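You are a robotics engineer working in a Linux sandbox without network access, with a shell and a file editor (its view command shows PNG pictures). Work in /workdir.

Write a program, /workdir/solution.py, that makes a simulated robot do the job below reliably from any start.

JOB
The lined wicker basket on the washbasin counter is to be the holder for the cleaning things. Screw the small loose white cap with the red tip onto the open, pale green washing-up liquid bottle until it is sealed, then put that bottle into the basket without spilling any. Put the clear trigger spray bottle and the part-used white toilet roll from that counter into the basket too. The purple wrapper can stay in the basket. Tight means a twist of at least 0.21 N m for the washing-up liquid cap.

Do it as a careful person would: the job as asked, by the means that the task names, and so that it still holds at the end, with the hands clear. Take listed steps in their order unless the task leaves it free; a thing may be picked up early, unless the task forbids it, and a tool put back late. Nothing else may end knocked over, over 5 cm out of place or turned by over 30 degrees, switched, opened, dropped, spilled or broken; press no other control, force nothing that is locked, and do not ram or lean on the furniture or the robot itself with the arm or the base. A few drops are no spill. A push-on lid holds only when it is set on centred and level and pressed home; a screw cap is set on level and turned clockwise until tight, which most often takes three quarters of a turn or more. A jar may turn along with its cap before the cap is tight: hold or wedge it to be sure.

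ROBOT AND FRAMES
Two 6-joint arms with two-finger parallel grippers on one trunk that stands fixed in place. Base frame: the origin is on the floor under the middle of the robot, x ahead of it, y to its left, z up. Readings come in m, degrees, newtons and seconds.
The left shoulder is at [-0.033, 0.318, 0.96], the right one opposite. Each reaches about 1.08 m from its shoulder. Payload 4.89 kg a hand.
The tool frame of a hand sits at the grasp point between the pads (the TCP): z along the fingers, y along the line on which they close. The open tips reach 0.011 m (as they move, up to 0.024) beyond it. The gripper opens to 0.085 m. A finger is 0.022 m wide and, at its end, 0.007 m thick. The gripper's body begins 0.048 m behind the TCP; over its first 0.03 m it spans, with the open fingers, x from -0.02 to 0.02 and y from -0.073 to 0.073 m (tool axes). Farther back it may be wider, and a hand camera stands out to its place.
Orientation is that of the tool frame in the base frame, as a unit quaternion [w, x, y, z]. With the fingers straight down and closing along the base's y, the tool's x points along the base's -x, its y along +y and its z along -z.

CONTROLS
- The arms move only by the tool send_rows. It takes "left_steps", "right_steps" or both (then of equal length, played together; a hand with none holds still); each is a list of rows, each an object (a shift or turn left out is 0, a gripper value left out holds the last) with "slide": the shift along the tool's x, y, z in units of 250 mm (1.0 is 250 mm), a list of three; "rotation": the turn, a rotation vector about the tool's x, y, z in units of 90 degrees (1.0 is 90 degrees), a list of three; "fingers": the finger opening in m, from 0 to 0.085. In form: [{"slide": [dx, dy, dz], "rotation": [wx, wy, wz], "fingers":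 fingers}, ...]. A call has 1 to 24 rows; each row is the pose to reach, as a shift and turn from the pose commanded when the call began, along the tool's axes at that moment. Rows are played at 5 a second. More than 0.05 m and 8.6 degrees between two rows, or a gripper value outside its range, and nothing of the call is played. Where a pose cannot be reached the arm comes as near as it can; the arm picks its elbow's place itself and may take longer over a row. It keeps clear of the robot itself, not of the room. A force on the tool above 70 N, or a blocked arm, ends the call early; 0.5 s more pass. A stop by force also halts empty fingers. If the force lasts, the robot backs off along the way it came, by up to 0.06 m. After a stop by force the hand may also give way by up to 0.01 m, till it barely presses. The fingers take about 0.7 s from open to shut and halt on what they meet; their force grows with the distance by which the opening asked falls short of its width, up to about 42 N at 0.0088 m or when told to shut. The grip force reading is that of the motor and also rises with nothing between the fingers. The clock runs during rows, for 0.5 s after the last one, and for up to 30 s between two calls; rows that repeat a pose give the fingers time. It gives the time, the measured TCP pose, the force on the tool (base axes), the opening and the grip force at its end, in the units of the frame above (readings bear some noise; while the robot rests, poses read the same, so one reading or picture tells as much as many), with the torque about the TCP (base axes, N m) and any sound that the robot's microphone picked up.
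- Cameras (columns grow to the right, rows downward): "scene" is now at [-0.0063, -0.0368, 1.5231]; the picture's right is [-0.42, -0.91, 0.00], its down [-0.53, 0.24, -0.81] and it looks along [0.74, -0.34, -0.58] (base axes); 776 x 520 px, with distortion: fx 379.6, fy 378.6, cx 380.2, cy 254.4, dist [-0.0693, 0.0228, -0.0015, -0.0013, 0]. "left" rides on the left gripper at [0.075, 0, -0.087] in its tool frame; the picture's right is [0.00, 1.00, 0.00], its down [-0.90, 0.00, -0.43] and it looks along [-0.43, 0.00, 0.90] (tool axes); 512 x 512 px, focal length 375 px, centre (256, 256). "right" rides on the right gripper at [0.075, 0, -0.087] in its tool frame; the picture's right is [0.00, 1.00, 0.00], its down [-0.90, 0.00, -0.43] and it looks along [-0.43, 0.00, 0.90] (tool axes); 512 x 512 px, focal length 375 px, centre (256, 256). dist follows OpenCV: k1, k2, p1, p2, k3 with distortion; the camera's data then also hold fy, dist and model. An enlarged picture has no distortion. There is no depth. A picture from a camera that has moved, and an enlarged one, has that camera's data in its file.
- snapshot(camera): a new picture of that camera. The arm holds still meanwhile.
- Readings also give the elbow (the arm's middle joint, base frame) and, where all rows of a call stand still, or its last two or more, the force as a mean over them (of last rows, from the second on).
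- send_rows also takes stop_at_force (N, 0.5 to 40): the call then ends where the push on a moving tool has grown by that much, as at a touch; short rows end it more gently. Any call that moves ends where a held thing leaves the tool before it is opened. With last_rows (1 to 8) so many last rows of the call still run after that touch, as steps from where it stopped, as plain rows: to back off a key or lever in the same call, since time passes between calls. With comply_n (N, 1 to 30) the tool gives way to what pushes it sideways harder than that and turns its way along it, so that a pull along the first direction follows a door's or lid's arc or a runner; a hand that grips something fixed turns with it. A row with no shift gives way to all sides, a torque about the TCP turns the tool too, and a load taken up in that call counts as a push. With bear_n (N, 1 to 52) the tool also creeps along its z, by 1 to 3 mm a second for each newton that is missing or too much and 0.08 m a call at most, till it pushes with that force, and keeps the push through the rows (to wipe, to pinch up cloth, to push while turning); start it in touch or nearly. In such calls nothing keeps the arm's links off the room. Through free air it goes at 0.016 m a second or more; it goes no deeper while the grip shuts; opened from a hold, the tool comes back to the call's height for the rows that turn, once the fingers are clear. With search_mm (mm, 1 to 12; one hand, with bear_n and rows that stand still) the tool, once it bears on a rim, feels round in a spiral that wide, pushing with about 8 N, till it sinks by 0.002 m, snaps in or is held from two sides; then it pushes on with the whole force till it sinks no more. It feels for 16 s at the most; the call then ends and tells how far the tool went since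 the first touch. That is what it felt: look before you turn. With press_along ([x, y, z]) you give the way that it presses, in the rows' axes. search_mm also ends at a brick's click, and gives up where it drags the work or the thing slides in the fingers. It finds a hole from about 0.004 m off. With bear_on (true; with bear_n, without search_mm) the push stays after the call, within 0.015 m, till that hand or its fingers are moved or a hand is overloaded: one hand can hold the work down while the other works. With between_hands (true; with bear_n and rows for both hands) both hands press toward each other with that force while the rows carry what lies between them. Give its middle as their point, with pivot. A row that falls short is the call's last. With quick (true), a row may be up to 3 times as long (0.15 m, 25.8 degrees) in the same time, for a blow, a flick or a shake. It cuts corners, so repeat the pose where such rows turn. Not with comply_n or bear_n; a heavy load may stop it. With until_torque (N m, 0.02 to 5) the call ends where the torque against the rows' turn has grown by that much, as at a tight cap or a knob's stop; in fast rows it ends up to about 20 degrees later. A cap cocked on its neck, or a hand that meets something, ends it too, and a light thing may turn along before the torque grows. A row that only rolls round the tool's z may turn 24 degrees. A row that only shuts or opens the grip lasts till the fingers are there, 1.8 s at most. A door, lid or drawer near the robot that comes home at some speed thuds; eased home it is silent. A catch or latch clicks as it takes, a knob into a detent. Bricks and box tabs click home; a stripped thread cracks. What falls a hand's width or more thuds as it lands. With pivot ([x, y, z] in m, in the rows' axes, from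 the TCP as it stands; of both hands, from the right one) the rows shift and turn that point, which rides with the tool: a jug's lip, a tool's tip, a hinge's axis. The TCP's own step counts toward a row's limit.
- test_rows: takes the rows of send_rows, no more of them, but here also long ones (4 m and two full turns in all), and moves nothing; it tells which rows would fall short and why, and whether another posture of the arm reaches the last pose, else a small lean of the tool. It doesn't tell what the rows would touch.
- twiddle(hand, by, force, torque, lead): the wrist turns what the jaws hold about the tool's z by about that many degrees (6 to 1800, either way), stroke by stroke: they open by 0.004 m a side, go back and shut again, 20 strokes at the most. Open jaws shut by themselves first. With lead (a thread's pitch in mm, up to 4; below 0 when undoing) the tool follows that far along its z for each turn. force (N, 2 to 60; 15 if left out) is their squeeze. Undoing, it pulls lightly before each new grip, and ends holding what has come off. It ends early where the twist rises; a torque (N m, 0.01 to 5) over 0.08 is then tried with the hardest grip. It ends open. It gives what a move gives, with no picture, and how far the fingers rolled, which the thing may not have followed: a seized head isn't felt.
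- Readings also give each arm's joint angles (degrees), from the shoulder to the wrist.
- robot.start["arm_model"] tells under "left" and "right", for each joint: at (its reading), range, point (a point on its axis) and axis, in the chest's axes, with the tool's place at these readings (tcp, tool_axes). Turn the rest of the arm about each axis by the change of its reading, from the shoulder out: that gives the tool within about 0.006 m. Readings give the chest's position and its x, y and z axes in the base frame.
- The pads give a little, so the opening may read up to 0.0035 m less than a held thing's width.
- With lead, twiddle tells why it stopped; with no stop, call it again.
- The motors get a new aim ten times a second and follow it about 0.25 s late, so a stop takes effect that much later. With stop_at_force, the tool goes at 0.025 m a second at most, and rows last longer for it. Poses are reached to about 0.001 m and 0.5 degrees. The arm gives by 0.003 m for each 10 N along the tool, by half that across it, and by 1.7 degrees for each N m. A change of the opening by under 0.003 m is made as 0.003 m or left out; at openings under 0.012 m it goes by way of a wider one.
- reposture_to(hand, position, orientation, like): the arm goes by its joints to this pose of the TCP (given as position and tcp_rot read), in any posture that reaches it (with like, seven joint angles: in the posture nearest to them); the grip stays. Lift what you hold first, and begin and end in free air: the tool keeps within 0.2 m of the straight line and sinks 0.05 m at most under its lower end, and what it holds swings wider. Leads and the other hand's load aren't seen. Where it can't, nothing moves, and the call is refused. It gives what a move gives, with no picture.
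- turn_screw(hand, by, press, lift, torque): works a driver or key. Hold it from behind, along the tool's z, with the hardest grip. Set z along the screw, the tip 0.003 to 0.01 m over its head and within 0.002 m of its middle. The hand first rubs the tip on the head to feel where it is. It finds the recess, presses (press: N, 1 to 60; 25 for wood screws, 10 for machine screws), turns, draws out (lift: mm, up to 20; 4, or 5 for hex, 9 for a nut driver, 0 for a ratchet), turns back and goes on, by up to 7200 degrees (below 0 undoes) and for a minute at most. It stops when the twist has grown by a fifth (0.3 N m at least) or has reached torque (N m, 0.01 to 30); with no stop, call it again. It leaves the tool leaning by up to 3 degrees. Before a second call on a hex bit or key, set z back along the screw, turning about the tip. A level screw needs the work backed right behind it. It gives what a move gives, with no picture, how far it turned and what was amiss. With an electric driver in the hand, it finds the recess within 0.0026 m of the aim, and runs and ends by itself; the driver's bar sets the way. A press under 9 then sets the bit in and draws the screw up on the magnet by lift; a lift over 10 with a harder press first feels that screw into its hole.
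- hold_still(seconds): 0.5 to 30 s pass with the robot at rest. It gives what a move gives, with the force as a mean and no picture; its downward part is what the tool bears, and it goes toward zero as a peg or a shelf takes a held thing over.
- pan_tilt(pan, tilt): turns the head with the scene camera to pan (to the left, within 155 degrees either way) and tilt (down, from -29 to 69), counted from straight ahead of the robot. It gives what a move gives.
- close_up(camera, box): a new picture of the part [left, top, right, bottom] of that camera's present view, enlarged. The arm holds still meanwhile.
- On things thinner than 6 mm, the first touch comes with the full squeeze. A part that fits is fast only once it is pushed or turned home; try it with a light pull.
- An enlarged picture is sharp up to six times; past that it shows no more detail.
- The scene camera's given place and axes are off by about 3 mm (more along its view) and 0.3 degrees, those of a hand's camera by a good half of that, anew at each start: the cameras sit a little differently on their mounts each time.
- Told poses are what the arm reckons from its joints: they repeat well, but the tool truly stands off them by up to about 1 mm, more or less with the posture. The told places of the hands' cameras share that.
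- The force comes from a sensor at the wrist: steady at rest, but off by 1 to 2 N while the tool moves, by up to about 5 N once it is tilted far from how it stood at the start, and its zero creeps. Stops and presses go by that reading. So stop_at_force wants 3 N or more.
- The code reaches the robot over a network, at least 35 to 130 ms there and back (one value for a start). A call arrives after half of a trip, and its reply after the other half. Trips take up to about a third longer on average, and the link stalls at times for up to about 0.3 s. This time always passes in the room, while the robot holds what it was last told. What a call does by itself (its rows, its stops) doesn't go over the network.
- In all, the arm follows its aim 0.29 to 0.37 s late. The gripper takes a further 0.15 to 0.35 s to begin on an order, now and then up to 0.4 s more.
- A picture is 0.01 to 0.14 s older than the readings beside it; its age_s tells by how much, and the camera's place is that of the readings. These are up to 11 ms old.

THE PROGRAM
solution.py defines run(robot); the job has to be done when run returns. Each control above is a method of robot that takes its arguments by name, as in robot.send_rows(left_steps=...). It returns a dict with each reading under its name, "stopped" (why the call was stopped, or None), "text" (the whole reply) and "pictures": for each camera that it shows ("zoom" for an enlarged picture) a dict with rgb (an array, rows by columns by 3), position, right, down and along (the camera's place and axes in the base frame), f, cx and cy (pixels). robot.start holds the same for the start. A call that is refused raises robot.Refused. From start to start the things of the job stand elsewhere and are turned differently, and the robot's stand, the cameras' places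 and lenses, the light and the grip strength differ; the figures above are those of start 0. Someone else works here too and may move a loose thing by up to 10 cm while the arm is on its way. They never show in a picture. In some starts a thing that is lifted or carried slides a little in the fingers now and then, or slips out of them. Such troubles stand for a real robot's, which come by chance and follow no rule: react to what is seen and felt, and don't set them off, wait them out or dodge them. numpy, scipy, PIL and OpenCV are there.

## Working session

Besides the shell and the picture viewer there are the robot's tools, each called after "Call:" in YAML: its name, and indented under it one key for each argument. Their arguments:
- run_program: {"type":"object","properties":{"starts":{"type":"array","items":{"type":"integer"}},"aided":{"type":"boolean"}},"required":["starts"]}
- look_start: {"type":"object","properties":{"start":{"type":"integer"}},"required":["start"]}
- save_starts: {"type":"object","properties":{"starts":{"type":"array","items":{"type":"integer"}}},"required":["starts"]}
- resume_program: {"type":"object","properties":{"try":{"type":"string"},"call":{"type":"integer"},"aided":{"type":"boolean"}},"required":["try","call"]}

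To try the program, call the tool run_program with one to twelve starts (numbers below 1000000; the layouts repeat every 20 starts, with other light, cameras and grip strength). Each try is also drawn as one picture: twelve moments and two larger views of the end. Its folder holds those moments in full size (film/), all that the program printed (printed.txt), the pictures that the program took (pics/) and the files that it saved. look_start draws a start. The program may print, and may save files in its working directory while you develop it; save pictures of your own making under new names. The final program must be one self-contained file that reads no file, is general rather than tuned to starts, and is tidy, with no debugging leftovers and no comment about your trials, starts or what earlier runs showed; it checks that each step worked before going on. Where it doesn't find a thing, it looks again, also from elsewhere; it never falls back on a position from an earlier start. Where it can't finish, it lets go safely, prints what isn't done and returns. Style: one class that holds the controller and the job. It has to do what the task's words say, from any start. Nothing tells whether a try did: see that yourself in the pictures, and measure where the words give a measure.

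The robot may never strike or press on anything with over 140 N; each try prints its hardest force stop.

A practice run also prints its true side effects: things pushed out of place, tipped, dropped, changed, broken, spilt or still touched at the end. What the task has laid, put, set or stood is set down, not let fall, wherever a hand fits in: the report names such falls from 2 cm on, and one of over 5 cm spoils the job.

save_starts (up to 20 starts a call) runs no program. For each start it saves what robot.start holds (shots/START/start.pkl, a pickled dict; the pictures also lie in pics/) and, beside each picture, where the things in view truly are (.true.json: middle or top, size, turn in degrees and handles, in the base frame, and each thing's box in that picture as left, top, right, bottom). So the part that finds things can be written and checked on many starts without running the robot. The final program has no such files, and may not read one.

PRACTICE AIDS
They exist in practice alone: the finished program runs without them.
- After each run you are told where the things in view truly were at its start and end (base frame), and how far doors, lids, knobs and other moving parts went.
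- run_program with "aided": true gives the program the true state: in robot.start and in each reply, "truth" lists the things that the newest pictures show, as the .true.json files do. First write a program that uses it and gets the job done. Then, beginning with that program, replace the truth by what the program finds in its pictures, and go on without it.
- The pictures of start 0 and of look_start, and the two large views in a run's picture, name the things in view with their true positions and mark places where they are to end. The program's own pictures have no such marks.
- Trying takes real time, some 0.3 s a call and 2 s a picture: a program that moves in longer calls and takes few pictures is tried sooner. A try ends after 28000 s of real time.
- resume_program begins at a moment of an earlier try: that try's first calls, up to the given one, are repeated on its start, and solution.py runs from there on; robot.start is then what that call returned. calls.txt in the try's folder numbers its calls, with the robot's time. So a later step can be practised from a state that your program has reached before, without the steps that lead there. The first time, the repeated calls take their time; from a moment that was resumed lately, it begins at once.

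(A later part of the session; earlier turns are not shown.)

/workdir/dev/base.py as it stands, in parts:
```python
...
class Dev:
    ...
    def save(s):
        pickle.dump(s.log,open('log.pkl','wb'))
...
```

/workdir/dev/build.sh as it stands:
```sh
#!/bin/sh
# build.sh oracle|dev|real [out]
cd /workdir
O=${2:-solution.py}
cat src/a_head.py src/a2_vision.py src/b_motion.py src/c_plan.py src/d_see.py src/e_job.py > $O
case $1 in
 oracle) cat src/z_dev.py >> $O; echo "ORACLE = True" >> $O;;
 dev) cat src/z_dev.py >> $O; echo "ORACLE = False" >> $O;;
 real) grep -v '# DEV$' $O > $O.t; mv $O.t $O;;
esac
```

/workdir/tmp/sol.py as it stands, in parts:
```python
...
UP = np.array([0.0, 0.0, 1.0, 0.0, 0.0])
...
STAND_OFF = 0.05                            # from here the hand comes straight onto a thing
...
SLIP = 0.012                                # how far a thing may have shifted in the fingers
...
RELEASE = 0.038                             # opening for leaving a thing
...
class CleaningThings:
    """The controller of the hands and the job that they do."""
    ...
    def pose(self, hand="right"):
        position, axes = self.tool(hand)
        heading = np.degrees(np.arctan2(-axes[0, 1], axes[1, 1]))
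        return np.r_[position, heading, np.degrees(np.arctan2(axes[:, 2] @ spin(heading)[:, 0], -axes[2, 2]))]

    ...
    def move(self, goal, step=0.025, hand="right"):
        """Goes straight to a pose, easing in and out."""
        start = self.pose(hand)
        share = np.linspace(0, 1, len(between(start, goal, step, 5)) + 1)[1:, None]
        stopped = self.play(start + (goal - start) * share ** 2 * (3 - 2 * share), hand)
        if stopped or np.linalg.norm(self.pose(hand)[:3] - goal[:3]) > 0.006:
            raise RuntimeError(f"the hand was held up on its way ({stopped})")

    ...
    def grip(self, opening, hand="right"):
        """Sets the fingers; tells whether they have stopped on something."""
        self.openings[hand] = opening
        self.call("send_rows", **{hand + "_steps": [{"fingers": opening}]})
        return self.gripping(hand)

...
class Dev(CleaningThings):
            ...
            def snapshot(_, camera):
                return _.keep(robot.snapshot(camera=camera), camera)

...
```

Call:
run_program:
  starts: [12348,12349,12350,12351,12352,12353,12354,12355,12356,12357,12358,12359]

```text
start 12348: the program ran to its end; ended at 937 s after 563 calls; force stops 0; side effects: none; picture: runs/052_start12348/film.png
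truly, at the start (base frame, m): washing-up liquid bottle middle [0.816, -0.377, 0.944], turned -130.0 degrees; lined wicker basket middle [0.774, -0.185, 0.948], turned 3.0 degrees; glass cleaner spray middle [0.758, -0.443, 0.978], turned -166.0 degrees; part-used toilet roll middle [0.612, -0.383, 0.896], turned 115.0 degrees; dark teal towel middle [0.494, 0.342, 1.288], its own corners [[0.611, 0.316, 0.894], [0.387, 0.372, 0.885], [0.362, 0.341, 1.284], [0.593, 0.292, 1.274]], 7% lying open
truly, at the end (base frame, m): washing-up liquid bottle middle [0.827, -0.147, 0.955], turned -11.0 degrees; lined wicker basket middle [0.774, -0.185, 0.948], turned 3.0 degrees; glass cleaner spray middle [0.816, -0.223, 0.99], turned -178.0 degrees; part-used toilet roll middle [0.725, -0.174, 0.91], turned 114.0 degrees; blue tap lever middle [0.849, -0.704, 1.248], turned to 0.0 degrees (shut 0.0, open 90.0); dark teal towel middle [0.494, 0.342, 1.288], its own corners [[0.611, 0.316, 0.894], [0.387, 0.372, 0.885], [0.362, 0.341, 1.284], [0.593, 0.292, 1.274]], 7% lying open; hot tap knob middle [0.826, -0.733, 1.096], turned to 0.0 degrees (shut 0.0, open 90.0); hand soap pump middle [0.803, -0.828, 1.039], slid to -0.0 (shut 0.0, open 0.012)
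truly, parts that move: red spray trigger turns from 0 (shut) to 22 (open) degrees: -0 at the start, -0 to -0 on the way, -0 at the end; blue tap lever turns from 0 (shut) to 90 (open) degrees: 0 at the start, 0 to 0 on the way, 0 at the end; hot tap knob turns from 0 (shut) to 90 (open) degrees: 0 at the start, 0 to 0 on the way, 0 at the end; hand soap pump slides from 0 (shut) to 12 (open) mm: -0 at the start, -0 to -0 on the way, -0 at the end
Trouble: the bottle is no longer where it was
Trouble: the bottle has slid down in the fingers
Done.

start 12349: the program ran to its end; ended at 563 s after 276 calls; force stops 0; side effects: none; picture: runs/052_start12349/film.png
truly, at the start (base frame, m): washing-up liquid bottle middle [0.867, -0.428, 0.944], turned -162.0 degrees; lined wicker basket middle [0.707, -0.226, 0.948], turned -180.0 degrees; glass cleaner spray middle [0.758, -0.443, 0.978], turned -166.0 degrees; part-used toilet roll middle [0.613, -0.401, 0.896], turned 27.0 degrees; dark teal towel middle [0.494, 0.343, 1.288], its own corners [[0.61, 0.316, 0.894], [0.386, 0.372, 0.885], [0.361, 0.34, 1.284], [0.593, 0.292, 1.274]], 7% lying open
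truly, at the end (base frame, m): washing-up liquid bottle middle [0.757, -0.184, 0.956], turned -170.0 degrees; lined wicker basket middle [0.707, -0.226, 0.948], turned -180.0 degrees; glass cleaner spray middle [0.759, -0.258, 0.99], turned -180.0 degrees; part-used toilet roll middle [0.655, -0.201, 0.909], turned 23.0 degrees; hot tap knob middle [0.826, -0.733, 1.096], turned to 0.0 degrees (shut 0.0, open 90.0); red spray trigger middle [0.799, -0.257, 1.079], turned to -0.0 degrees (shut 0.0, open 22.0); washing-up liquid cap middle [0.758, -0.182, 1.059], turned -77.0 degrees; dark teal towel middle [0.494, 0.343, 1.288], its own corners [[0.61, 0.316, 0.894], [0.386, 0.372, 0.885], [0.361, 0.34, 1.284], [0.593, 0.292, 1.274]], 7% lying open; purple toilet roll pack middle [0.707, -0.237, 0.867]
truly, parts that move: red spray trigger turns from 0 (shut) to 22 (open) degrees: -0 at the start, -0 to -0 on the way, -0 at the end; blue tap lever turns from 0 (shut) to 90 (open) degrees: 0 at the start, 0 to 0 on the way, 0 at the end; hot tap knob turns from 0 (shut) to 90 (open) degrees: 0 at the start, 0 to 0 on the way, 0 at the end; hand soap pump slides from 0 (shut) to 12 (open) mm: -0 at the start, -0 to -0 on the way, -0 at the end
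Done.

start 12350: the program ran to its end; ended at 404 s after 192 calls; force stops 0; side effects: none; picture: runs/052_start12350/film.png
truly, at the start (base frame, m): washing-up liquid bottle middle [0.816, -0.377, 0.944], turned -130.0 degrees; lined wicker basket middle [0.707, -0.226, 0.948], turned 180.0 degrees; glass cleaner spray middle [0.758, -0.443, 0.978], turned -166.0 degrees; part-used toilet roll middle [0.616, -0.381, 0.896], turned -32.0 degrees; dark teal towel middle [0.494, 0.342, 1.288], its own corners [[0.612, 0.316, 0.894], [0.388, 0.371, 0.885], [0.362, 0.341, 1.284], [0.593, 0.292, 1.274]], 7% lying open
truly, at the end (base frame, m): washing-up liquid bottle middle [0.752, -0.187, 0.956], turned -9.0 degrees; lined wicker basket middle [0.707, -0.226, 0.948], turned 180.0 degrees; glass cleaner spray middle [0.755, -0.261, 0.99], turned -179.0 degrees; part-used toilet roll middle [0.656, -0.207, 0.908], turned -35.0 degrees; red spray trigger middle [0.795, -0.262, 1.08], turned to -0.0 degrees (shut 0.0, open 22.0); hot tap knob middle [0.826, -0.733, 1.096], turned to 0.0 degrees (shut 0.0, open 90.0); washing-up liquid cap middle [0.753, -0.185, 1.059], turned -170.0 degrees; dark teal towel middle [0.494, 0.342, 1.288], its own corners [[0.612, 0.316, 0.894], [0.388, 0.371, 0.885], [0.362, 0.341, 1.284], [0.593, 0.292, 1.274]], 7% lying open; hand soap pump middle [0.803, -0.828, 1.039], slid to -0.0 (shut 0.0, open 0.012); purple toilet roll pack middle [0.712, -0.235, 0.866]
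truly, parts that move: red spray trigger turns from 0 (shut) to 22 (open) degrees: -0 at the start, -0 to -0 on the way, -0 at the end; hot tap knob turns from 0 (shut) to 90 (open) degrees: 0 at the start, 0 to 0 on the way, 0 at the end; hand soap pump slides from 0 (shut) to 12 (open) mm: -0 at the start, -0 to -0 on the way, -0 at the end; blue tap lever turns from 0 (shut) to 90 (open) degrees: 0 at the start, 0 to 0 on the way, 0 at the end
Done.

start 12351: the program ran to its end; ended at 1181 s after 717 calls; force stops 0; side effects: none; picture: runs/052_start12351/film.png
truly, at the start (base frame, m): washing-up liquid bottle middle [0.839, -0.349, 0.944], turned -89.0 degrees; lined wicker basket middle [0.729, -0.202, 0.948], turned -179.0 degrees; glass cleaner spray middle [0.818, -0.473, 0.978], turned -162.0 degrees; part-used toilet roll middle [0.697, -0.465, 0.896], turned 68.0 degrees; dark teal towel middle [0.494, 0.343, 1.288], its own corners [[0.61, 0.317, 0.894], [0.386, 0.372, 0.886], [0.362, 0.341, 1.283], [0.593, 0.292, 1.274]], 7% lying open; heater cord middle [0.304, -0.848, 1.34]
truly, at the end (base frame, m): washing-up liquid bottle middle [0.774, -0.162, 0.956], turned 1.0 degrees; lined wicker basket middle [0.729, -0.202, 0.948], turned -179.0 degrees; glass cleaner spray middle [0.776, -0.241, 0.99], turned -179.0 degrees; part-used toilet roll middle [0.674, -0.175, 0.908], turned 133.0 degrees; blue tap lever middle [0.849, -0.704, 1.248], turned to 0.0 degrees (shut 0.0, open 90.0); hot tap knob middle [0.826, -0.733, 1.096], turned to 0.0 degrees (shut 0.0, open 90.0); dark teal towel middle [0.494, 0.343, 1.288], its own corners [[0.61, 0.317, 0.894], [0.386, 0.372, 0.886], [0.362, 0.341, 1.283], [0.593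, 0.292, 1.274]], 7% lying open; hand soap pump middle [0.804, -0.828, 1.039], slid to -0.0 (shut 0.0, open 0.012)
truly, parts that move: red spray trigger turns from 0 (shut) to 22 (open) degrees: -0 at the start, -0 to -0 on the way, -0 at the end; blue tap lever turns from 0 (shut) to 90 (open) degrees: 0 at the start, 0 to 0 on the way, 0 at the end; hot tap knob turns from 0 (shut) to 90 (open) degrees: 0 at the start, 0 to 0 on the way, 0 at the end; hand soap pump slides from 0 (shut) to 12 (open) mm: -0 at the start, -0 to -0 on the way, -0 at the end
Trouble: the cap did not go onto the neck
Done.

start 12352: the program ran to its end; ended at 409 s after 198 calls; force stops 0; side effects: none; picture: runs/052_start12352/film.png
truly, at the start (base frame, m): washing-up liquid bottle middle [0.817, -0.377, 0.944], turned -130.0 degrees; lined wicker basket middle [0.707, -0.226, 0.948], turned -180.0 degrees; glass cleaner spray middle [0.758, -0.443, 0.978], turned -166.0 degrees; part-used toilet roll middle [0.622, -0.387, 0.896], turned -55.0 degrees; dark teal towel middle [0.494, 0.343, 1.288], its own corners [[0.611, 0.316, 0.894], [0.387, 0.372, 0.885], [0.362, 0.341, 1.284], [0.593, 0.292, 1.274]], 7% lying open; heater cord middle [0.304, -0.848, 1.34]; washing-up liquid cap middle [0.62, -0.48, 0.867], turned -180.0 degrees
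truly, at the end (base frame, m): washing-up liquid bottle middle [0.757, -0.187, 0.956], turned -12.0 degrees; lined wicker basket middle [0.707, -0.226, 0.948], turned 180.0 degrees; glass cleaner spray middle [0.761, -0.262, 0.99], turned -180.0 degrees; part-used toilet roll middle [0.658, -0.199, 0.909], turned -62.0 degrees; red spray trigger middle [0.801, -0.263, 1.08], turned to -0.0 degrees (shut 0.0, open 22.0); hot tap knob middle [0.826, -0.733, 1.096], turned to 0.0 degrees (shut 0.0, open 90.0); washing-up liquid cap middle [0.758, -0.185, 1.059], turned -165.0 degrees; dark teal towel middle [0.494, 0.343, 1.288], its own corners [[0.611, 0.316, 0.894], [0.387, 0.372, 0.885], [0.362, 0.341, 1.284], [0.593, 0.292, 1.274]], 7% lying open; hand soap pump middle [0.804, -0.828, 1.039], slid to -0.0 (shut 0.0, open 0.012); purple toilet roll pack middle [0.713, -0.234, 0.868]
truly, parts that move: red spray trigger turns from 0 (shut) to 22 (open) degrees: -0 at the start, -0 to -0 on the way, -0 at the end; blue tap lever turns from 0 (shut) to 90 (open) degrees: 0 at the start, 0 to 0 on the way, 0 at the end; hot tap knob turns from 0 (shut) to 90 (open) degrees: 0 at the start, 0 to 0 on the way, 0 at the end; hand soap pump slides from 0 (shut) to 12 (open) mm: -0 at the start, -0 to -0 on the way, -0 at the end
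Done.

start 12353: the program ran to its end; ended at 421 s after 196 calls; force stops 0; side effects: none; picture: runs/052_start12353/film.png
truly, at the start (base frame, m): washing-up liquid bottle middle [0.817, -0.377, 0.944], turned -130.0 degrees; lined wicker basket middle [0.707, -0.226, 0.948], turned -180.0 degrees; glass cleaner spray middle [0.758, -0.443, 0.978], turned -166.0 degrees; part-used toilet roll middle [0.617, -0.401, 0.896], turned 136.0 degrees; dark teal towel middle [0.494, 0.343, 1.288], its own corners [[0.611, 0.316, 0.894], [0.387, 0.372, 0.885], [0.361, 0.341, 1.284], [0.593, 0.292, 1.274]], 7% lying open; red spray trigger middle [0.796, -0.433, 1.068], turned to -0.0 degrees (shut 0.0, open 22.0); heater cord middle [0.304, -0.848, 1.34]
truly, at the end (base frame, m): washing-up liquid bottle middle [0.753, -0.184, 0.956], turned -10.0 degrees; lined wicker basket middle [0.707, -0.226, 0.948], turned 180.0 degrees; glass cleaner spray middle [0.756, -0.257, 0.99], turned -179.0 degrees; part-used toilet roll middle [0.65, -0.202, 0.909], turned 143.0 degrees; hot tap knob middle [0.826, -0.733, 1.096], turned to 0.0 degrees (shut 0.0, open 90.0); red spray trigger middle [0.797, -0.255, 1.079], turned to -0.0 degrees (shut 0.0, open 22.0); washing-up liquid cap middle [0.754, -0.181, 1.059], turned 98.0 degrees; dark teal towel middle [0.494, 0.343, 1.288], its own corners [[0.611, 0.316, 0.894], [0.387, 0.372, 0.885], [0.361, 0.341, 1.284], [0.593, 0.292, 1.274]], 7% lying open; hand soap pump middle [0.804, -0.828, 1.039], slid to -0.0 (shut 0.0, open 0.012); purple toilet roll pack middle [0.711, -0.237, 0.867]
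truly, parts that move: red spray trigger turns from 0 (shut) to 22 (open) degrees: -0 at the start, -0 to -0 on the way, -0 at the end; blue tap lever turns from 0 (shut) to 90 (open) degrees: 0 at the start, 0 to 0 on the way, 0 at the end; hot tap knob turns from 0 (shut) to 90 (open) degrees: 0 at the start, 0 to 0 on the way, 0 at the end; hand soap pump slides from 0 (shut) to 12 (open) mm: -0 at the start, -0 to -0 on the way, -0 at the end
Done.

start 12354: the program ran to its end; ended at 489 s after 238 calls; force stops 0; side effects: none; picture: runs/052_start12354/film.png
truly, at the start (base frame, m): washing-up liquid bottle middle [0.864, -0.325, 0.944], turned -85.0 degrees; lined wicker basket middle [0.707, -0.226, 0.948], turned 180.0 degrees; glass cleaner spray middle [0.734, -0.402, 0.978], turned -65.0 degrees; part-used toilet roll middle [0.615, -0.385, 0.896], turned -116.0 degrees; dark teal towel middle [0.494, 0.342, 1.288], its own corners [[0.611, 0.316, 0.894], [0.387, 0.371, 0.885], [0.362, 0.341, 1.284], [0.593, 0.292, 1.274]], 7% lying open
truly, at the end (base frame, m): washing-up liquid bottle middle [0.753, -0.189, 0.956], turned 0.0 degrees; lined wicker basket middle [0.707, -0.226, 0.948], turned 180.0 degrees; glass cleaner spray middle [0.743, -0.263, 0.99], turned 8.0 degrees; part-used toilet roll middle [0.648, -0.204, 0.909], turned -113.0 degrees; blue tap lever middle [0.849, -0.704, 1.248], turned to 0.0 degrees (shut 0.0, open 90.0); heater cord middle [0.304, -0.848, 1.34]; hot tap knob middle [0.826, -0.733, 1.096], turned to 0.0 degrees (shut 0.0, open 90.0); dark teal towel middle [0.494, 0.342, 1.288], its own corners [[0.611, 0.316, 0.894], [0.387, 0.371, 0.885], [0.362, 0.341, 1.284], [0.593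, 0.292, 1.274]], 7% lying open; red spray trigger middle [0.705, -0.269, 1.08], turned to -0.0 degrees (shut 0.0, open 22.0); hand soap pump middle [0.803, -0.828, 1.039], slid to -0.0 (shut 0.0, open 0.012)
truly, parts that move: red spray trigger turns from 0 (shut) to 22 (open) degrees: -0 at the start, -0 to -0 on the way, -0 at the end; hot tap knob turns from 0 (shut) to 90 (open) degrees: 0 at the start, 0 to 0 on the way, 0 at the end; hand soap pump slides from 0 (shut) to 12 (open) mm: -0 at the start, -0 to -0 on the way, -0 at the end; blue tap lever turns from 0 (shut) to 90 (open) degrees: 0 at the start, 0 to 0 on the way, 0 at the end
Done.

start 12355: the program ran to its end; ended at 456 s after 216 calls; force stops 0; side effects: none; picture: runs/052_start12355/film.png
truly, at the start (base frame, m): washing-up liquid bottle middle [0.817, -0.377, 0.944], turned -130.0 degrees; lined wicker basket middle [0.701, -0.202, 0.948], turned 8.0 degrees; glass cleaner spray middle [0.758, -0.443, 0.978], turned -166.0 degrees; part-used toilet roll middle [0.648, -0.411, 0.896], turned -180.0 degrees; dark teal towel middle [0.494, 0.343, 1.288], its own corners [[0.611, 0.316, 0.894], [0.387, 0.372, 0.885], [0.362, 0.341, 1.284], [0.593, 0.292, 1.274]], 7% lying open
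truly, at the end (base frame, m): washing-up liquid bottle middle [0.746, -0.158, 0.955], turned -4.0 degrees; lined wicker basket middle [0.701, -0.202, 0.948], turned 8.0 degrees; glass cleaner spray middle [0.757, -0.229, 0.99], turned -173.0 degrees; part-used toilet roll middle [0.648, -0.188, 0.909], turned -176.0 degrees; hot tap knob middle [0.826, -0.733, 1.096], turned to 0.0 degrees (shut 0.0, open 90.0); dark teal towel middle [0.494, 0.343, 1.288], its own corners [[0.611, 0.316, 0.894], [0.387, 0.372, 0.885], [0.362, 0.341, 1.284], [0.593, 0.292, 1.274]], 7% lying open; washing-up liquid cap middle [0.746, -0.158, 1.058], turned 116.0 degrees
truly, parts that move: red spray trigger turns from 0 (shut) to 22 (open) degrees: -0 at the start, -0 to -0 on the way, -0 at the end; blue tap lever turns from 0 (shut) to 90 (open) degrees: 0 at the start, 0 to 0 on the way, 0 at the end; hot tap knob turns from 0 (shut) to 90 (open) degrees: 0 at the start, 0 to 0 on the way, 0 at the end; hand soap pump slides from 0 (shut) to 12 (open) mm: -0 at the start, -0 to -0 on the way, -0 at the end
Trouble: the roll is no longer where it was
Done.

start 12356: the program ran to its end; ended at 529 s after 267 calls; force stops 0; side effects: roll used was dropped, not set down; part-used toilet roll was let fall 5 cm into its place; picture: runs/052_start12356/film.png
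truly, at the start (base frame, m): washing-up liquid bottle middle [0.817, -0.377, 0.944], turned -130.0 degrees; lined wicker basket middle [0.701, -0.205, 0.948], turned -170.0 degrees; glass cleaner spray middle [0.758, -0.443, 0.978], turned -166.0 degrees; part-used toilet roll middle [0.626, -0.383, 0.896], turned -117.0 degrees; dark teal towel middle [0.494, 0.343, 1.288], its own corners [[0.611, 0.316, 0.894], [0.387, 0.372, 0.885], [0.361, 0.341, 1.284], [0.593, 0.292, 1.274]], 7% lying open; heater cord middle [0.304, -0.848, 1.34]
truly, at the end (base frame, m): washing-up liquid bottle middle [0.742, -0.161, 0.956], turned -2.0 degrees; lined wicker basket middle [0.701, -0.205, 0.948], turned -170.0 degrees; glass cleaner spray middle [0.753, -0.232, 0.99], turned -172.0 degrees; part-used toilet roll middle [0.65, -0.189, 0.909], turned -100.0 degrees; hot tap knob middle [0.826, -0.733, 1.096], turned to 0.0 degrees (shut 0.0, open 90.0); dark teal towel middle [0.494, 0.343, 1.288], its own corners [[0.611, 0.316, 0.894], [0.387, 0.372, 0.885], [0.361, 0.341, 1.284], [0.593, 0.292, 1.274]], 7% lying open; washing-up liquid cap middle [0.743, -0.16, 1.059], turned -152.0 degrees; hand soap pump middle [0.804, -0.828, 1.039], slid to -0.0 (shut 0.0, open 0.012); purple toilet roll pack middle [0.708, -0.21, 0.866]
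truly, parts that move: red spray trigger turns from 0 (shut) to 22 (open) degrees: -0 at the start, -0 to -0 on the way, -0 at the end; blue tap lever turns from 0 (shut) to 90 (open) degrees: 0 at the start, 0 to 0 on the way, 0 at the end; hot tap knob turns from 0 (shut) to 90 (open) degrees: 0 at the start, 0 to 0 on the way, 0 at the end; hand soap pump slides from 0 (shut) to 12 (open) mm: -0 at the start, -0 to -0 on the way, -0 at the end
Trouble: the bottle has slid down in the fingers
Done.

start 12357: the program ran to its end; ended at 469 s after 220 calls; force stops 0; side effects: none; picture: runs/052_start12357/film.png
truly, at the start (base frame, m): washing-up liquid bottle middle [0.816, -0.377, 0.944], turned -130.0 degrees; lined wicker basket middle [0.711, -0.2, 0.948], turned -89.0 degrees; glass cleaner spray middle [0.758, -0.443, 0.978], turned -166.0 degrees; part-used toilet roll middle [0.623, -0.399, 0.896], turned -17.0 degrees; dark teal towel middle [0.494, 0.342, 1.288], its own corners [[0.611, 0.316, 0.894], [0.387, 0.372, 0.885], [0.362, 0.341, 1.284], [0.593, 0.292, 1.274]], 7% lying open; heater cord middle [0.304, -0.848, 1.34]
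truly, at the end (base frame, m): washing-up liquid bottle middle [0.752, -0.244, 0.955], turned -87.0 degrees; lined wicker basket middle [0.711, -0.2, 0.948], turned -89.0 degrees; glass cleaner spray middle [0.676, -0.226, 0.99], turned -81.0 degrees; part-used toilet roll middle [0.738, -0.15, 0.909], turned -34.0 degrees; blue tap lever middle [0.849, -0.704, 1.248], turned to 0.0 degrees (shut 0.0, open 90.0); hot tap knob middle [0.826, -0.733, 1.096], turned to 0.0 degrees (shut 0.0, open 90.0); dark teal towel middle [0.494, 0.342, 1.288], its own corners [[0.611, 0.316, 0.894], [0.387, 0.372, 0.885], [0.362, 0.341, 1.284], [0.593, 0.292, 1.274]], 7% lying open; hand soap pump middle [0.803, -0.828, 1.039], slid to -0.0 (shut 0.0, open 0.012)
truly, parts that move: red spray trigger turns from 0 (shut) to 22 (open) degrees: -0 at the start, -0 to -0 on the way, -0 at the end; blue tap lever turns from 0 (shut) to 90 (open) degrees: 0 at the start, 0 to 0 on the way, 0 at the end; hot tap knob turns from 0 (shut) to 90 (open) degrees: 0 at the start, 0 to 0 on the way, 0 at the end; hand soap pump slides from 0 (shut) to 12 (open) mm: -0 at the start, -0 to -0 on the way, -0 at the end
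Done.

start 12358: the program ran to its end; ended at 1213 s after 550 calls; force stops 0; side effects: none; picture: runs/052_start12358/film.png
truly, at the start (base frame, m): washing-up liquid bottle middle [0.816, -0.377, 0.944], turned -130.0 degrees; lined wicker basket middle [0.707, -0.226, 0.948], turned 180.0 degrees; glass cleaner spray middle [0.758, -0.443, 0.978], turned -166.0 degrees; part-used toilet roll middle [0.636, -0.404, 0.896], turned 137.0 degrees; dark teal towel middle [0.494, 0.342, 1.288], its own corners [[0.611, 0.316, 0.894], [0.387, 0.372, 0.885], [0.362, 0.341, 1.284], [0.593, 0.292, 1.274]], 7% lying open; heater cord middle [0.304, -0.848, 1.34]
truly, at the end (base frame, m): lined wicker basket middle [0.728, -0.225, 0.948], turned -174.0 degrees; glass cleaner spray middle [0.78, -0.249, 0.99], turned -176.0 degrees; part-used toilet roll middle [0.622, -0.447, 0.896], turned 152.0 degrees; blue tap lever middle [0.849, -0.704, 1.248], turned to 0.0 degrees (shut 0.0, open 90.0); dark teal towel middle [0.494, 0.342, 1.288], its own corners [[0.611, 0.316, 0.894], [0.387, 0.372, 0.885], [0.362, 0.341, 1.284], [0.593, 0.292, 1.274]], 7% lying open; hot tap knob middle [0.826, -0.733, 1.096], turned to 0.0 degrees (shut 0.0, open 90.0); hand soap pump middle [0.803, -0.828, 1.039], slid to -0.0 (shut 0.0, open 0.012); washing-up liquid cap middle [0.639, -0.171, 1.049], turned -98.0 degrees
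truly, parts that move: red spray trigger turns from 0 (shut) to 22 (open) degrees: -0 at the start, -0 to -0 on the way, -0 at the end; blue tap lever turns from 0 (shut) to 90 (open) degrees: 0 at the start, 0 to 0 on the way, 0 at the end; hot tap knob turns from 0 (shut) to 90 (open) degrees: 0 at the start, 0 to 0 on the way, 0 at the end; hand soap pump slides from 0 (shut) to 12 (open) mm: -0 at the start, -0 to -0 on the way, -0 at the end; left vanity door turns from 0 (shut) to 85 (open) degrees: 0 at the start, 0 to 0 on the way, 0 at the end
Trouble: the hand was held up on its way (stopped in row 7 (right hand): the held thing left the tool; the commanded pose is now the measured one)
Trouble: the bottle was held up as it rose
Trouble: the hand was held up on its way (stopped in row 17 (right hand): the held thing left the tool; the commanded pose is now the measured one)
Trouble: the hand has no room at the roll
Trouble: the hand has no room at the roll
Trouble: the hand has no room at the roll
Trouble: the hand has no room at the roll
Trouble: the hand has no room at the roll
Trouble: the hand has no room at the roll
Not done: the roll is not in the basket

start 12359: the program ran to its end; ended at 466 s after 218 calls; force stops 0; side effects: none; picture: runs/052_start12359/film.png
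truly, at the start (base frame, m): washing-up liquid bottle middle [0.863, -0.377, 0.944], turned 55.0 degrees; lined wicker basket middle [0.707, -0.226, 0.948], turned -180.0 degrees; glass cleaner spray middle [0.757, -0.477, 0.978], turned 172.0 degrees; part-used toilet roll middle [0.615, -0.406, 0.896], turned 39.0 degrees; dark teal towel middle [0.494, 0.343, 1.288], its own corners [[0.611, 0.316, 0.894], [0.387, 0.372, 0.885], [0.362, 0.341, 1.284], [0.593, 0.292, 1.274]], 7% lying open; heater cord middle [0.304, -0.848, 1.34]
truly, at the end (base frame, m): washing-up liquid bottle middle [0.754, -0.19, 0.956], turned 10.0 degrees; lined wicker basket middle [0.707, -0.226, 0.948], turned 180.0 degrees; glass cleaner spray middle [0.755, -0.261, 0.99], turned 180.0 degrees; part-used toilet roll middle [0.654, -0.206, 0.908], turned 32.0 degrees; red spray trigger middle [0.796, -0.26, 1.079], turned to -0.0 degrees (shut 0.0, open 22.0); hot tap knob middle [0.826, -0.733, 1.096], turned to 0.0 degrees (shut 0.0, open 90.0); washing-up liquid cap middle [0.755, -0.189, 1.059], turned -121.0 degrees; dark teal towel middle [0.494, 0.343, 1.288], its own corners [[0.611, 0.316, 0.894], [0.387, 0.372, 0.885], [0.362, 0.341, 1.284], [0.593, 0.292, 1.274]], 7% lying open; hand soap pump middle [0.804, -0.828, 1.039], slid to -0.0 (shut 0.0, open 0.012); purple toilet roll pack middle [0.708, -0.238, 0.867]
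truly, parts that move: red spray trigger turns from 0 (shut) to 22 (open) degrees: -0 at the start, -0 to -0 on the way, -0 at the end; blue tap lever turns from 0 (shut) to 90 (open) degrees: 0 at the start, 0 to 0 on the way, 0 at the end; hot tap knob turns from 0 (shut) to 90 (open) degrees: 0 at the start, 0 to 0 on the way, 0 at the end; hand soap pump slides from 0 (shut) to 12 (open) mm: -0 at the start, -0 to -0 on the way, -0 at the end
Done.
```

```bash
cd /workdir; cp solution.py tmp/real_v2.py; ls runs/052_start12356 runs/052_start12356/film; tail -60 runs/052_start12356/calls.txt | cut -c1-220
```

```text
runs/052_start12356:
calls.txt
film
film.png
pics
printed.txt
solution.py

runs/052_start12356/film:
00_0s.png
01_30s.png
02_52s.png
03_79s.png
04_99s.png
05_124s.png
06_156s.png
07_199s.png
08_257s.png
09_346s.png
10_429s.png
11_529s.png
208 402.7 s snapshot
209 403.9 s send_rows
210 406.5 s send_rows
211 408.0 s send_rows
212 408.1 s snapshot
213 409.7 s send_rows
214 409.8 s snapshot
215 413.2 s send_rows
216 413.2 s snapshot
217 416.8 s send_rows
218 422.3 s send_rows
219 427.6 s send_rows
220 429.0 s send_rows
221 431.5 s send_rows
222 433.0 s send_rows
223 434.6 s send_rows
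224 437.5 s send_rows
225 437.6 s snapshot
226 440.4 s send_rows
227 440.4 s snapshot
228 443.0 s send_rows
229 443.0 s snapshot
230 445.0 s send_rows
231 445.1 s snapshot
232 447.3 s send_rows
233 447.3 s snapshot
234 449.7 s send_rows
235 449.8 s snapshot
236 467.2 s send_rows
237 472.7 s send_rows
238 478.3 s send_rows
239 479.4 s send_rows
240 479.4 s snapshot
241 480.6 s send_rows
242 483.2 s send_rows
243 485.4 s send_rows
244 485.4 s snapshot
245 487.0 s send_rows
246 487.1 s snapshot
247 490.4 s send_rows
248 490.5 s snapshot
249 494.9 s send_rows
250 500.5 s send_rows
251 505.7 s send_rows
252 507.2 s send_rows
253 509.8 s send_rows
254 511.5 s send_rows
255 513.0 s send_rows
256 516.4 s send_rows
257 516.4 s snapshot
258 519.2 s send_rows
259 519.3 s snapshot
260 521.9 s send_rows
261 521.9 s snapshot
262 523.9 s send_rows
263 524.0 s snapshot
264 526.1 s send_rows
265 526.2 s snapshot
266 528.6 s send_rows
267 528.6 s snapshot
```

View /workdir/runs/052_start12358/film.png

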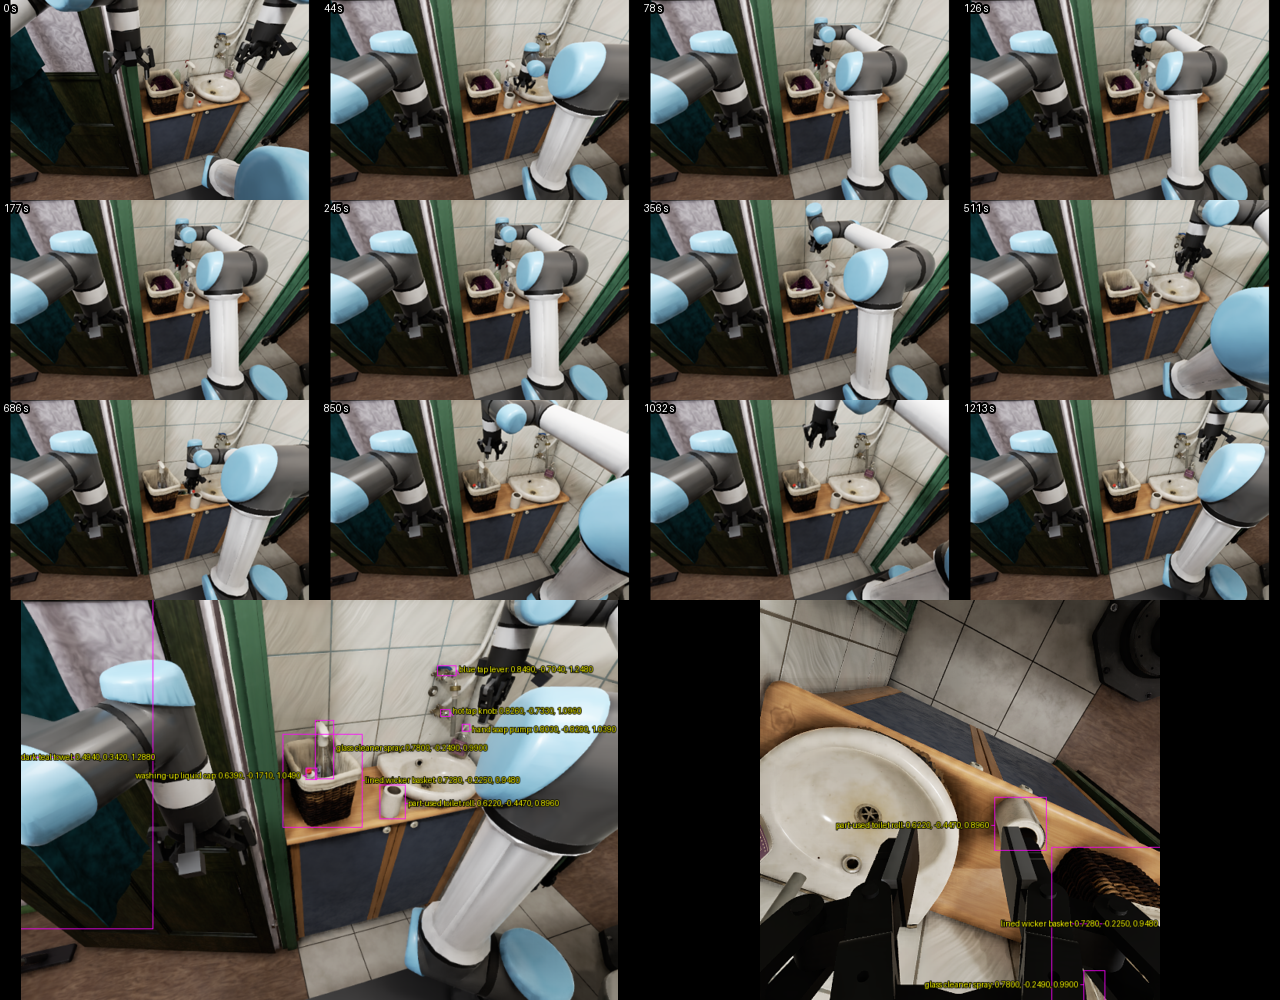

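```bash
cd /workdir && ls runs/052_start12356/pics | tail -30; cat > solution.py <<'E'
def run(robot):
    print(robot.start["text"])
    r = robot.snapshot(camera="right")
    for t in r.get("truth") or []:
        print(t)
E
```

```text
269_right.json
269_right.png
271_right.json
271_right.png
273_right.json
273_right.png
275_right.json
275_right.png
277_right.json
277_right.png
283_right.json
283_right.png
287_right.json
287_right.png
289_right.json
289_right.png
291_right.json
291_right.png
301_right.json
301_right.png
303_right.json
303_right.png
306_right.json
306_right.png
308_right.json
308_right.png
310_right.json
310_right.png
312_right.json
312_right.png
```

Call:
resume_program:
  try: "052_start12356"
  call: 251
  aided: true

```text
start 12356: the program ran to its end; ended at 506 s after 1 calls; force stops 0; side effects: roll used is still touched; picture: runs/053_start12356/film.png
truly, at the start (base frame, m): washing-up liquid bottle middle [0.817, -0.377, 0.944], turned -130.0 degrees; lined wicker basket middle [0.701, -0.205, 0.948], turned -170.0 degrees; glass cleaner spray middle [0.758, -0.443, 0.978], turned -166.0 degrees; part-used toilet roll middle [0.626, -0.383, 0.896], turned -117.0 degrees; dark teal towel middle [0.494, 0.343, 1.288], its own corners [[0.611, 0.316, 0.894], [0.387, 0.372, 0.885], [0.361, 0.341, 1.284], [0.593, 0.292, 1.274]], 7% lying open; heater cord middle [0.304, -0.848, 1.34]
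truly, at the end (base frame, m): washing-up liquid bottle middle [0.742, -0.161, 0.956], turned -2.0 degrees; lined wicker basket middle [0.701, -0.205, 0.948], turned -170.0 degrees; glass cleaner spray middle [0.753, -0.232, 0.99], turned -172.0 degrees; part-used toilet roll middle [0.649, -0.192, 0.91], turned -114.0 degrees; purple toilet roll pack middle [0.708, -0.211, 0.867]; washing-up liquid cap middle [0.743, -0.159, 1.059], turned -151.0 degrees; dark teal towel middle [0.494, 0.343, 1.288], its own corners [[0.611, 0.316, 0.894], [0.387, 0.372, 0.885], [0.361, 0.341, 1.284], [0.593, 0.292, 1.274]], 7% lying open
truly, parts that move: red spray trigger turns from 0 (shut) to 22 (open) degrees: -0 at the start, -0 to -0 on the way, -0 at the end; blue tap lever turns from 0 (shut) to 90 (open) degrees: 0 at the start, 0 to 0 on the way, 0 at the end; hot tap knob turns from 0 (shut) to 90 (open) degrees: 0 at the start, 0 to 0 on the way, 0 at the end; hand soap pump slides from 0 (shut) to 12 (open) mm: -0 at the start, -0 to -0 on the way, -0 at the end
time: 505.7
left_position: [0.2999, 0.0696, 1.1511]
left_tcp_rot: [0.001, -0.001, 1.0, 0.003]
left_ft_force: [-0.2, 0.2, 0.0]
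left_moment: [-0.03, -0.04, -0.01]
left_grip_width: 0.0851
left_grasp_force: 0.0
left_joint angles: [37.4, -11.9, 0.0, 99.4, 87.4, 90.3, 37.5]
left_elbow: [-0.014, 0.4679, 1.3761]
right_position: [0.6468, -0.2194, 0.9623]
right_tcp_rot: [0.044, -0.038, 0.998, 0.002]
right_ft_force: [1.0, 0.4, 0.9]
right_moment: [-0.08, 0.11, 0.0]
right_grip_width: 0.0128
right_grasp_force: 33.5
right_joint angles: [6.5, 18.0, 0.0, 97.6, 120.7, 90.2, 2.0]
right_elbow: [0.1899, -0.398, 1.3639]
right joints allow a turn about the tool's z of: [170.0, -170.0]
chest position: [0.0, 0.0001, 0.9598]
chest axes: [[1.0, 0.0, 0.0], [0.0, 1.0, 0.0], [0.0, 0.0, 1.0]]
head pan, tilt: [-21.3, 37.9]
stopped in row 23 (right hand): the force on the tool changed by as much as was asked; the commanded pose now lies on the row's line, as far along as the tool got
{'name': 'washing-up liquid bottle', 'centre': [0.742, -0.161, 0.956], 'size': [0.07, 0.045, 0.192], 'yaw': -2.0, 'tilt': 1, 'foot_top_z': [0.859, 1.052]}
{'name': 'lined wicker basket', 'centre': [0.701, -0.205, 0.948], 'size': [0.236, 0.192, 0.2], 'yaw': -170.0, 'tilt': 0, 'foot_top_z': [0.848, 1.048]}
{'name': 'glass cleaner spray', 'centre': [0.753, -0.232, 0.99], 'size': [0.105, 0.054, 0.261], 'yaw': -172.0, 'tilt': 1, 'foot_top_z': [0.859, 1.121]}
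{'name': 'part-used toilet roll', 'centre': [0.649, -0.192, 0.91], 'size': [0.068, 0.068, 0.097], 'yaw': -114.0, 'tilt': 4, 'foot_top_z': [0.858, 0.962]}
{'name': 'purple toilet roll pack', 'centre': [0.708, -0.211, 0.867], 'corners': [[0.631, -0.279, 0.865], [0.796, -0.247, 0.859], [0.776, -0.148, 0.859], [0.612, -0.178, 0.859]], 'top_z': 0.916}
{'name': 'washing-up liquid cap', 'centre': [0.743, -0.159, 1.059], 'size': [0.025, 0.025, 0.039], 'yaw': -151.0, 'tilt': 1, 'foot_top_z': [1.039, 1.079]}
{'name': 'red spray trigger', 'centre': [0.792, -0.228, 1.08], 'handles': [[0.797, -0.227, 1.074]], 'moves': 'turns', 'axis': [-0.15, 0.99, 0.01], 'pivot': [0.784, -0.229, 1.102], 'now': -0.0, 'shut_open': [0.0, 22.0]}
{'name': 'dark teal towel', 'centre': [0.494, 0.343, 1.288], 'corners': [[0.596, 0.29, 1.46], [0.616, 0.321, 1.202], [0.38, 0.387, 1.383], [0.361, 0.341, 1.284]], 'top_z': 1.574, 'own_corners': [[0.611, 0.316, 0.894], [0.387, 0.372, 0.885], [0.361, 0.341, 1.284], [0.593, 0.292, 1.274]], 'lies_open': 0.07}
```

```bash
cd /workdir && sh dev/build.sh real && cat >> solution.py <<'E'


def run(robot):
    job = CleaningThings(robot)
    def tell(tag):
        r = robot.snapshot(camera="right")
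        s = job.state
        print(tag, s["time"], job.pose().round(4), s["right_grip_width"], s["right_grasp_force"], s["right_ft_force"],
              [(t["centre"], t["tilt"], t["foot_top_z"]) for t in r.get("truth") or [] if "part-used" in t["name"]])
    tell("start")
    away = job.pose() + (STAND_OFF + SLIP) * UP
    job.grip(RELEASE)
    tell("open")
    for i in range(6):
        job.move(job.pose() + 0.0103 * UP, 0.008)
        tell("up")
    job.grip(0)
    tell("shut")
E
```

```text
(no output)
```

Call:
resume_program:
  try: "052_start12356"
  call: 251
  aided: true

```text
start 12356: the program ran to its end; ended at 517 s after 17 calls; force stops 0; side effects: none; picture: runs/054_start12356/film.png
truly, at the start (base frame, m): washing-up liquid bottle middle [0.817, -0.377, 0.944], turned -130.0 degrees; lined wicker basket middle [0.701, -0.205, 0.948], turned -170.0 degrees; glass cleaner spray middle [0.758, -0.443, 0.978], turned -166.0 degrees; part-used toilet roll middle [0.626, -0.383, 0.896], turned -117.0 degrees; dark teal towel middle [0.494, 0.343, 1.288], its own corners [[0.611, 0.316, 0.894], [0.387, 0.372, 0.885], [0.361, 0.341, 1.284], [0.593, 0.292, 1.274]], 7% lying open; heater cord middle [0.304, -0.848, 1.34]
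truly, at the end (base frame, m): washing-up liquid bottle middle [0.742, -0.161, 0.956], turned -2.0 degrees; lined wicker basket middle [0.701, -0.205, 0.948], turned -170.0 degrees; glass cleaner spray middle [0.753, -0.232, 0.99], turned -172.0 degrees; part-used toilet roll middle [0.648, -0.185, 0.909], turned -109.0 degrees; washing-up liquid cap middle [0.743, -0.16, 1.059], turned -152.0 degrees; purple toilet roll pack middle [0.708, -0.21, 0.866]; dark teal towel middle [0.494, 0.343, 1.288], its own corners [[0.611, 0.316, 0.894], [0.387, 0.372, 0.885], [0.361, 0.341, 1.284], [0.593, 0.292, 1.274]], 7% lying open
truly, parts that move: red spray trigger turns from 0 (shut) to 22 (open) degrees: -0 at the start, -0 to -0 on the way, -0 at the end; blue tap lever turns from 0 (shut) to 90 (open) degrees: 0 at the start, 0 to 0 on the way, 0 at the end; hot tap knob turns from 0 (shut) to 90 (open) degrees: 0 at the start, 0 to 0 on the way, 0 at the end; hand soap pump slides from 0 (shut) to 12 (open) mm: -0 at the start, -0 to -0 on the way, -0 at the end
start 505.7 [ 0.6468 -0.2194  0.9623  4.3627  5.0503] 0.0128 33.5 [1.0, 0.4, 0.9] [([0.649, -0.192, 0.91], 4, [0.858, 0.962])]
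open 507.3 [ 0.6468 -0.2194  0.9622  4.3627  5.0503] 0.0385 0.1 [0.7, 0.3, -0.9] [([0.648, -0.181, 0.911], 5, [0.859, 0.964])]
up 508.7 [ 0.6464 -0.2193  0.9725  4.3577  5.0459] 0.0385 0.1 [0.6, 0.0, -0.4] [([0.648, -0.181, 0.922], 5, [0.87, 0.974])]
up 510.0 [ 0.6466 -0.2191  0.9828  4.3627  5.0503] 0.0385 0.1 [0.4, 0.5, -0.6] [([0.648, -0.185, 0.909], 2, [0.859, 0.958])]
up 511.4 [ 0.6461 -0.2193  0.993   4.3627  5.0503] 0.0385 0.1 [0.3, 0.7, -0.7] [([0.648, -0.185, 0.909], 1, [0.859, 0.958])]
up 512.8 [ 0.6463 -0.2194  1.0037  4.3627  5.0503] 0.0385 0.0 [0.5, 0.6, -0.4] [([0.648, -0.185, 0.909], 1, [0.859, 0.958])]
up 514.2 [ 0.6461 -0.2194  1.0141  4.3627  5.0503] 0.0385 0.0 [0.5, 0.7, -1.1] [([0.648, -0.185, 0.909], 1, [0.859, 0.958])]
up 515.5 [ 0.6465 -0.2188  1.0241  4.3627  5.0503] 0.0385 0.0 [0.7, 0.5, -0.9] [([0.648, -0.185, 0.909], 1, [0.859, 0.958])]
shut 517.3 [ 0.6464 -0.2188  1.0242  4.1192  4.9238] 0.0 26.9 [0.7, 0.5, -0.5] [([0.648, -0.185, 0.909], 1, [0.859, 0.958])]
```

```bash
cd /workdir && grep -l "came along" runs/*/printed.txt runs/*/full.txt 2>/dev/null; grep -h "came along" runs/*/printed.txt | head; grep -h "took roll" runs/*/full.txt runs/*/printed.txt | awk '{print $4, $5}' | sort | uniq -c | sort -k2 | awk '{printf "%s/%s ", $2, $3} END{print ""}'; ls runs/054_start12356/pics
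```

```text
0.0123/34.5 0.0124/20.9 0.0127/20.7 0.0127/25.5 0.0127/36.9 0.0127/37.1 0.0128/20.2 0.0128/40.7 0.0129/18.5 0.0129/34.0 0.0129/34.3 0.0129/34.8 0.0129/38.1 0.0131/15.3 0.0131/19.4 0.0131/22.8 0.0132/14.9 0.0132/17.0 0.0132/18.4 0.0132/18.5 0.0132/21.4 0.0132/23.5 0.0132/25.8 0.0132/26.6 0.0132/27.4 0.0132/28.9 0.0132/31.7 0.0132/32.2 0.0133/16.2 0.0133/18.3 0.0133/18.5 0.0133/22.2 0.0133/23.2 0.0133/23.3 0.0136/16.3 0.0136/16.4 0.0136/20.2 0.0136/21.0 0.0136/21.2 0.0136/24.2 0.0137/12.7 0.0137/14.0 0.0137/14.4 0.0137/18.7 0.0137/31.7 0.0137/32.1 0.0145/13.2 0.0585/9.3 0.0597/0.1 0.0607/5.1 0.0608/10.0 0.0608/6.1 0.0608/8.4 0.0608/8.6 0.0609/7.4 0.0611/6.4 0.0612/13.6 0.0612/5.7 0.0612/6.9 0.0612/7.3 0.0612/7.4 0.0612/7.7 0.0612/8.1 0.0612/8.7 0.0613/7.7 0.0615/7.9 0.0615/8.1 0.0616/6.7 0.0616/7.5 0.0616/7.6 0.062/6.2 0.0624/4.5 0.0627/12.9 0.0633/12.7 0.0639/8.5 0.0687/0.8 
297_right.json
297_right.png
299_right.json
299_right.png
301_right.json
301_right.png
303_right.json
303_right.png
305_right.json
305_right.png
307_right.json
307_right.png
309_right.json
309_right.png
311_right.json
311_right.png
313_right.json
313_right.png
```

```bash
cd /workdir && python - <<'E'
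from PIL import Image
ims=[Image.open(f'runs/054_start12356/pics/{n}_right.png').convert('RGB') for n in (297,299,301,303)]
W=Image.new('RGB',(1400,1400))
for i,im in enumerate(ims): W.paste(im.crop((96,150,416,470)).resize((700,700),Image.LANCZOS),(700*(i%2),700*(i//2)))
W.save('tmp/v.png')
E
```

```text
(no output)
```

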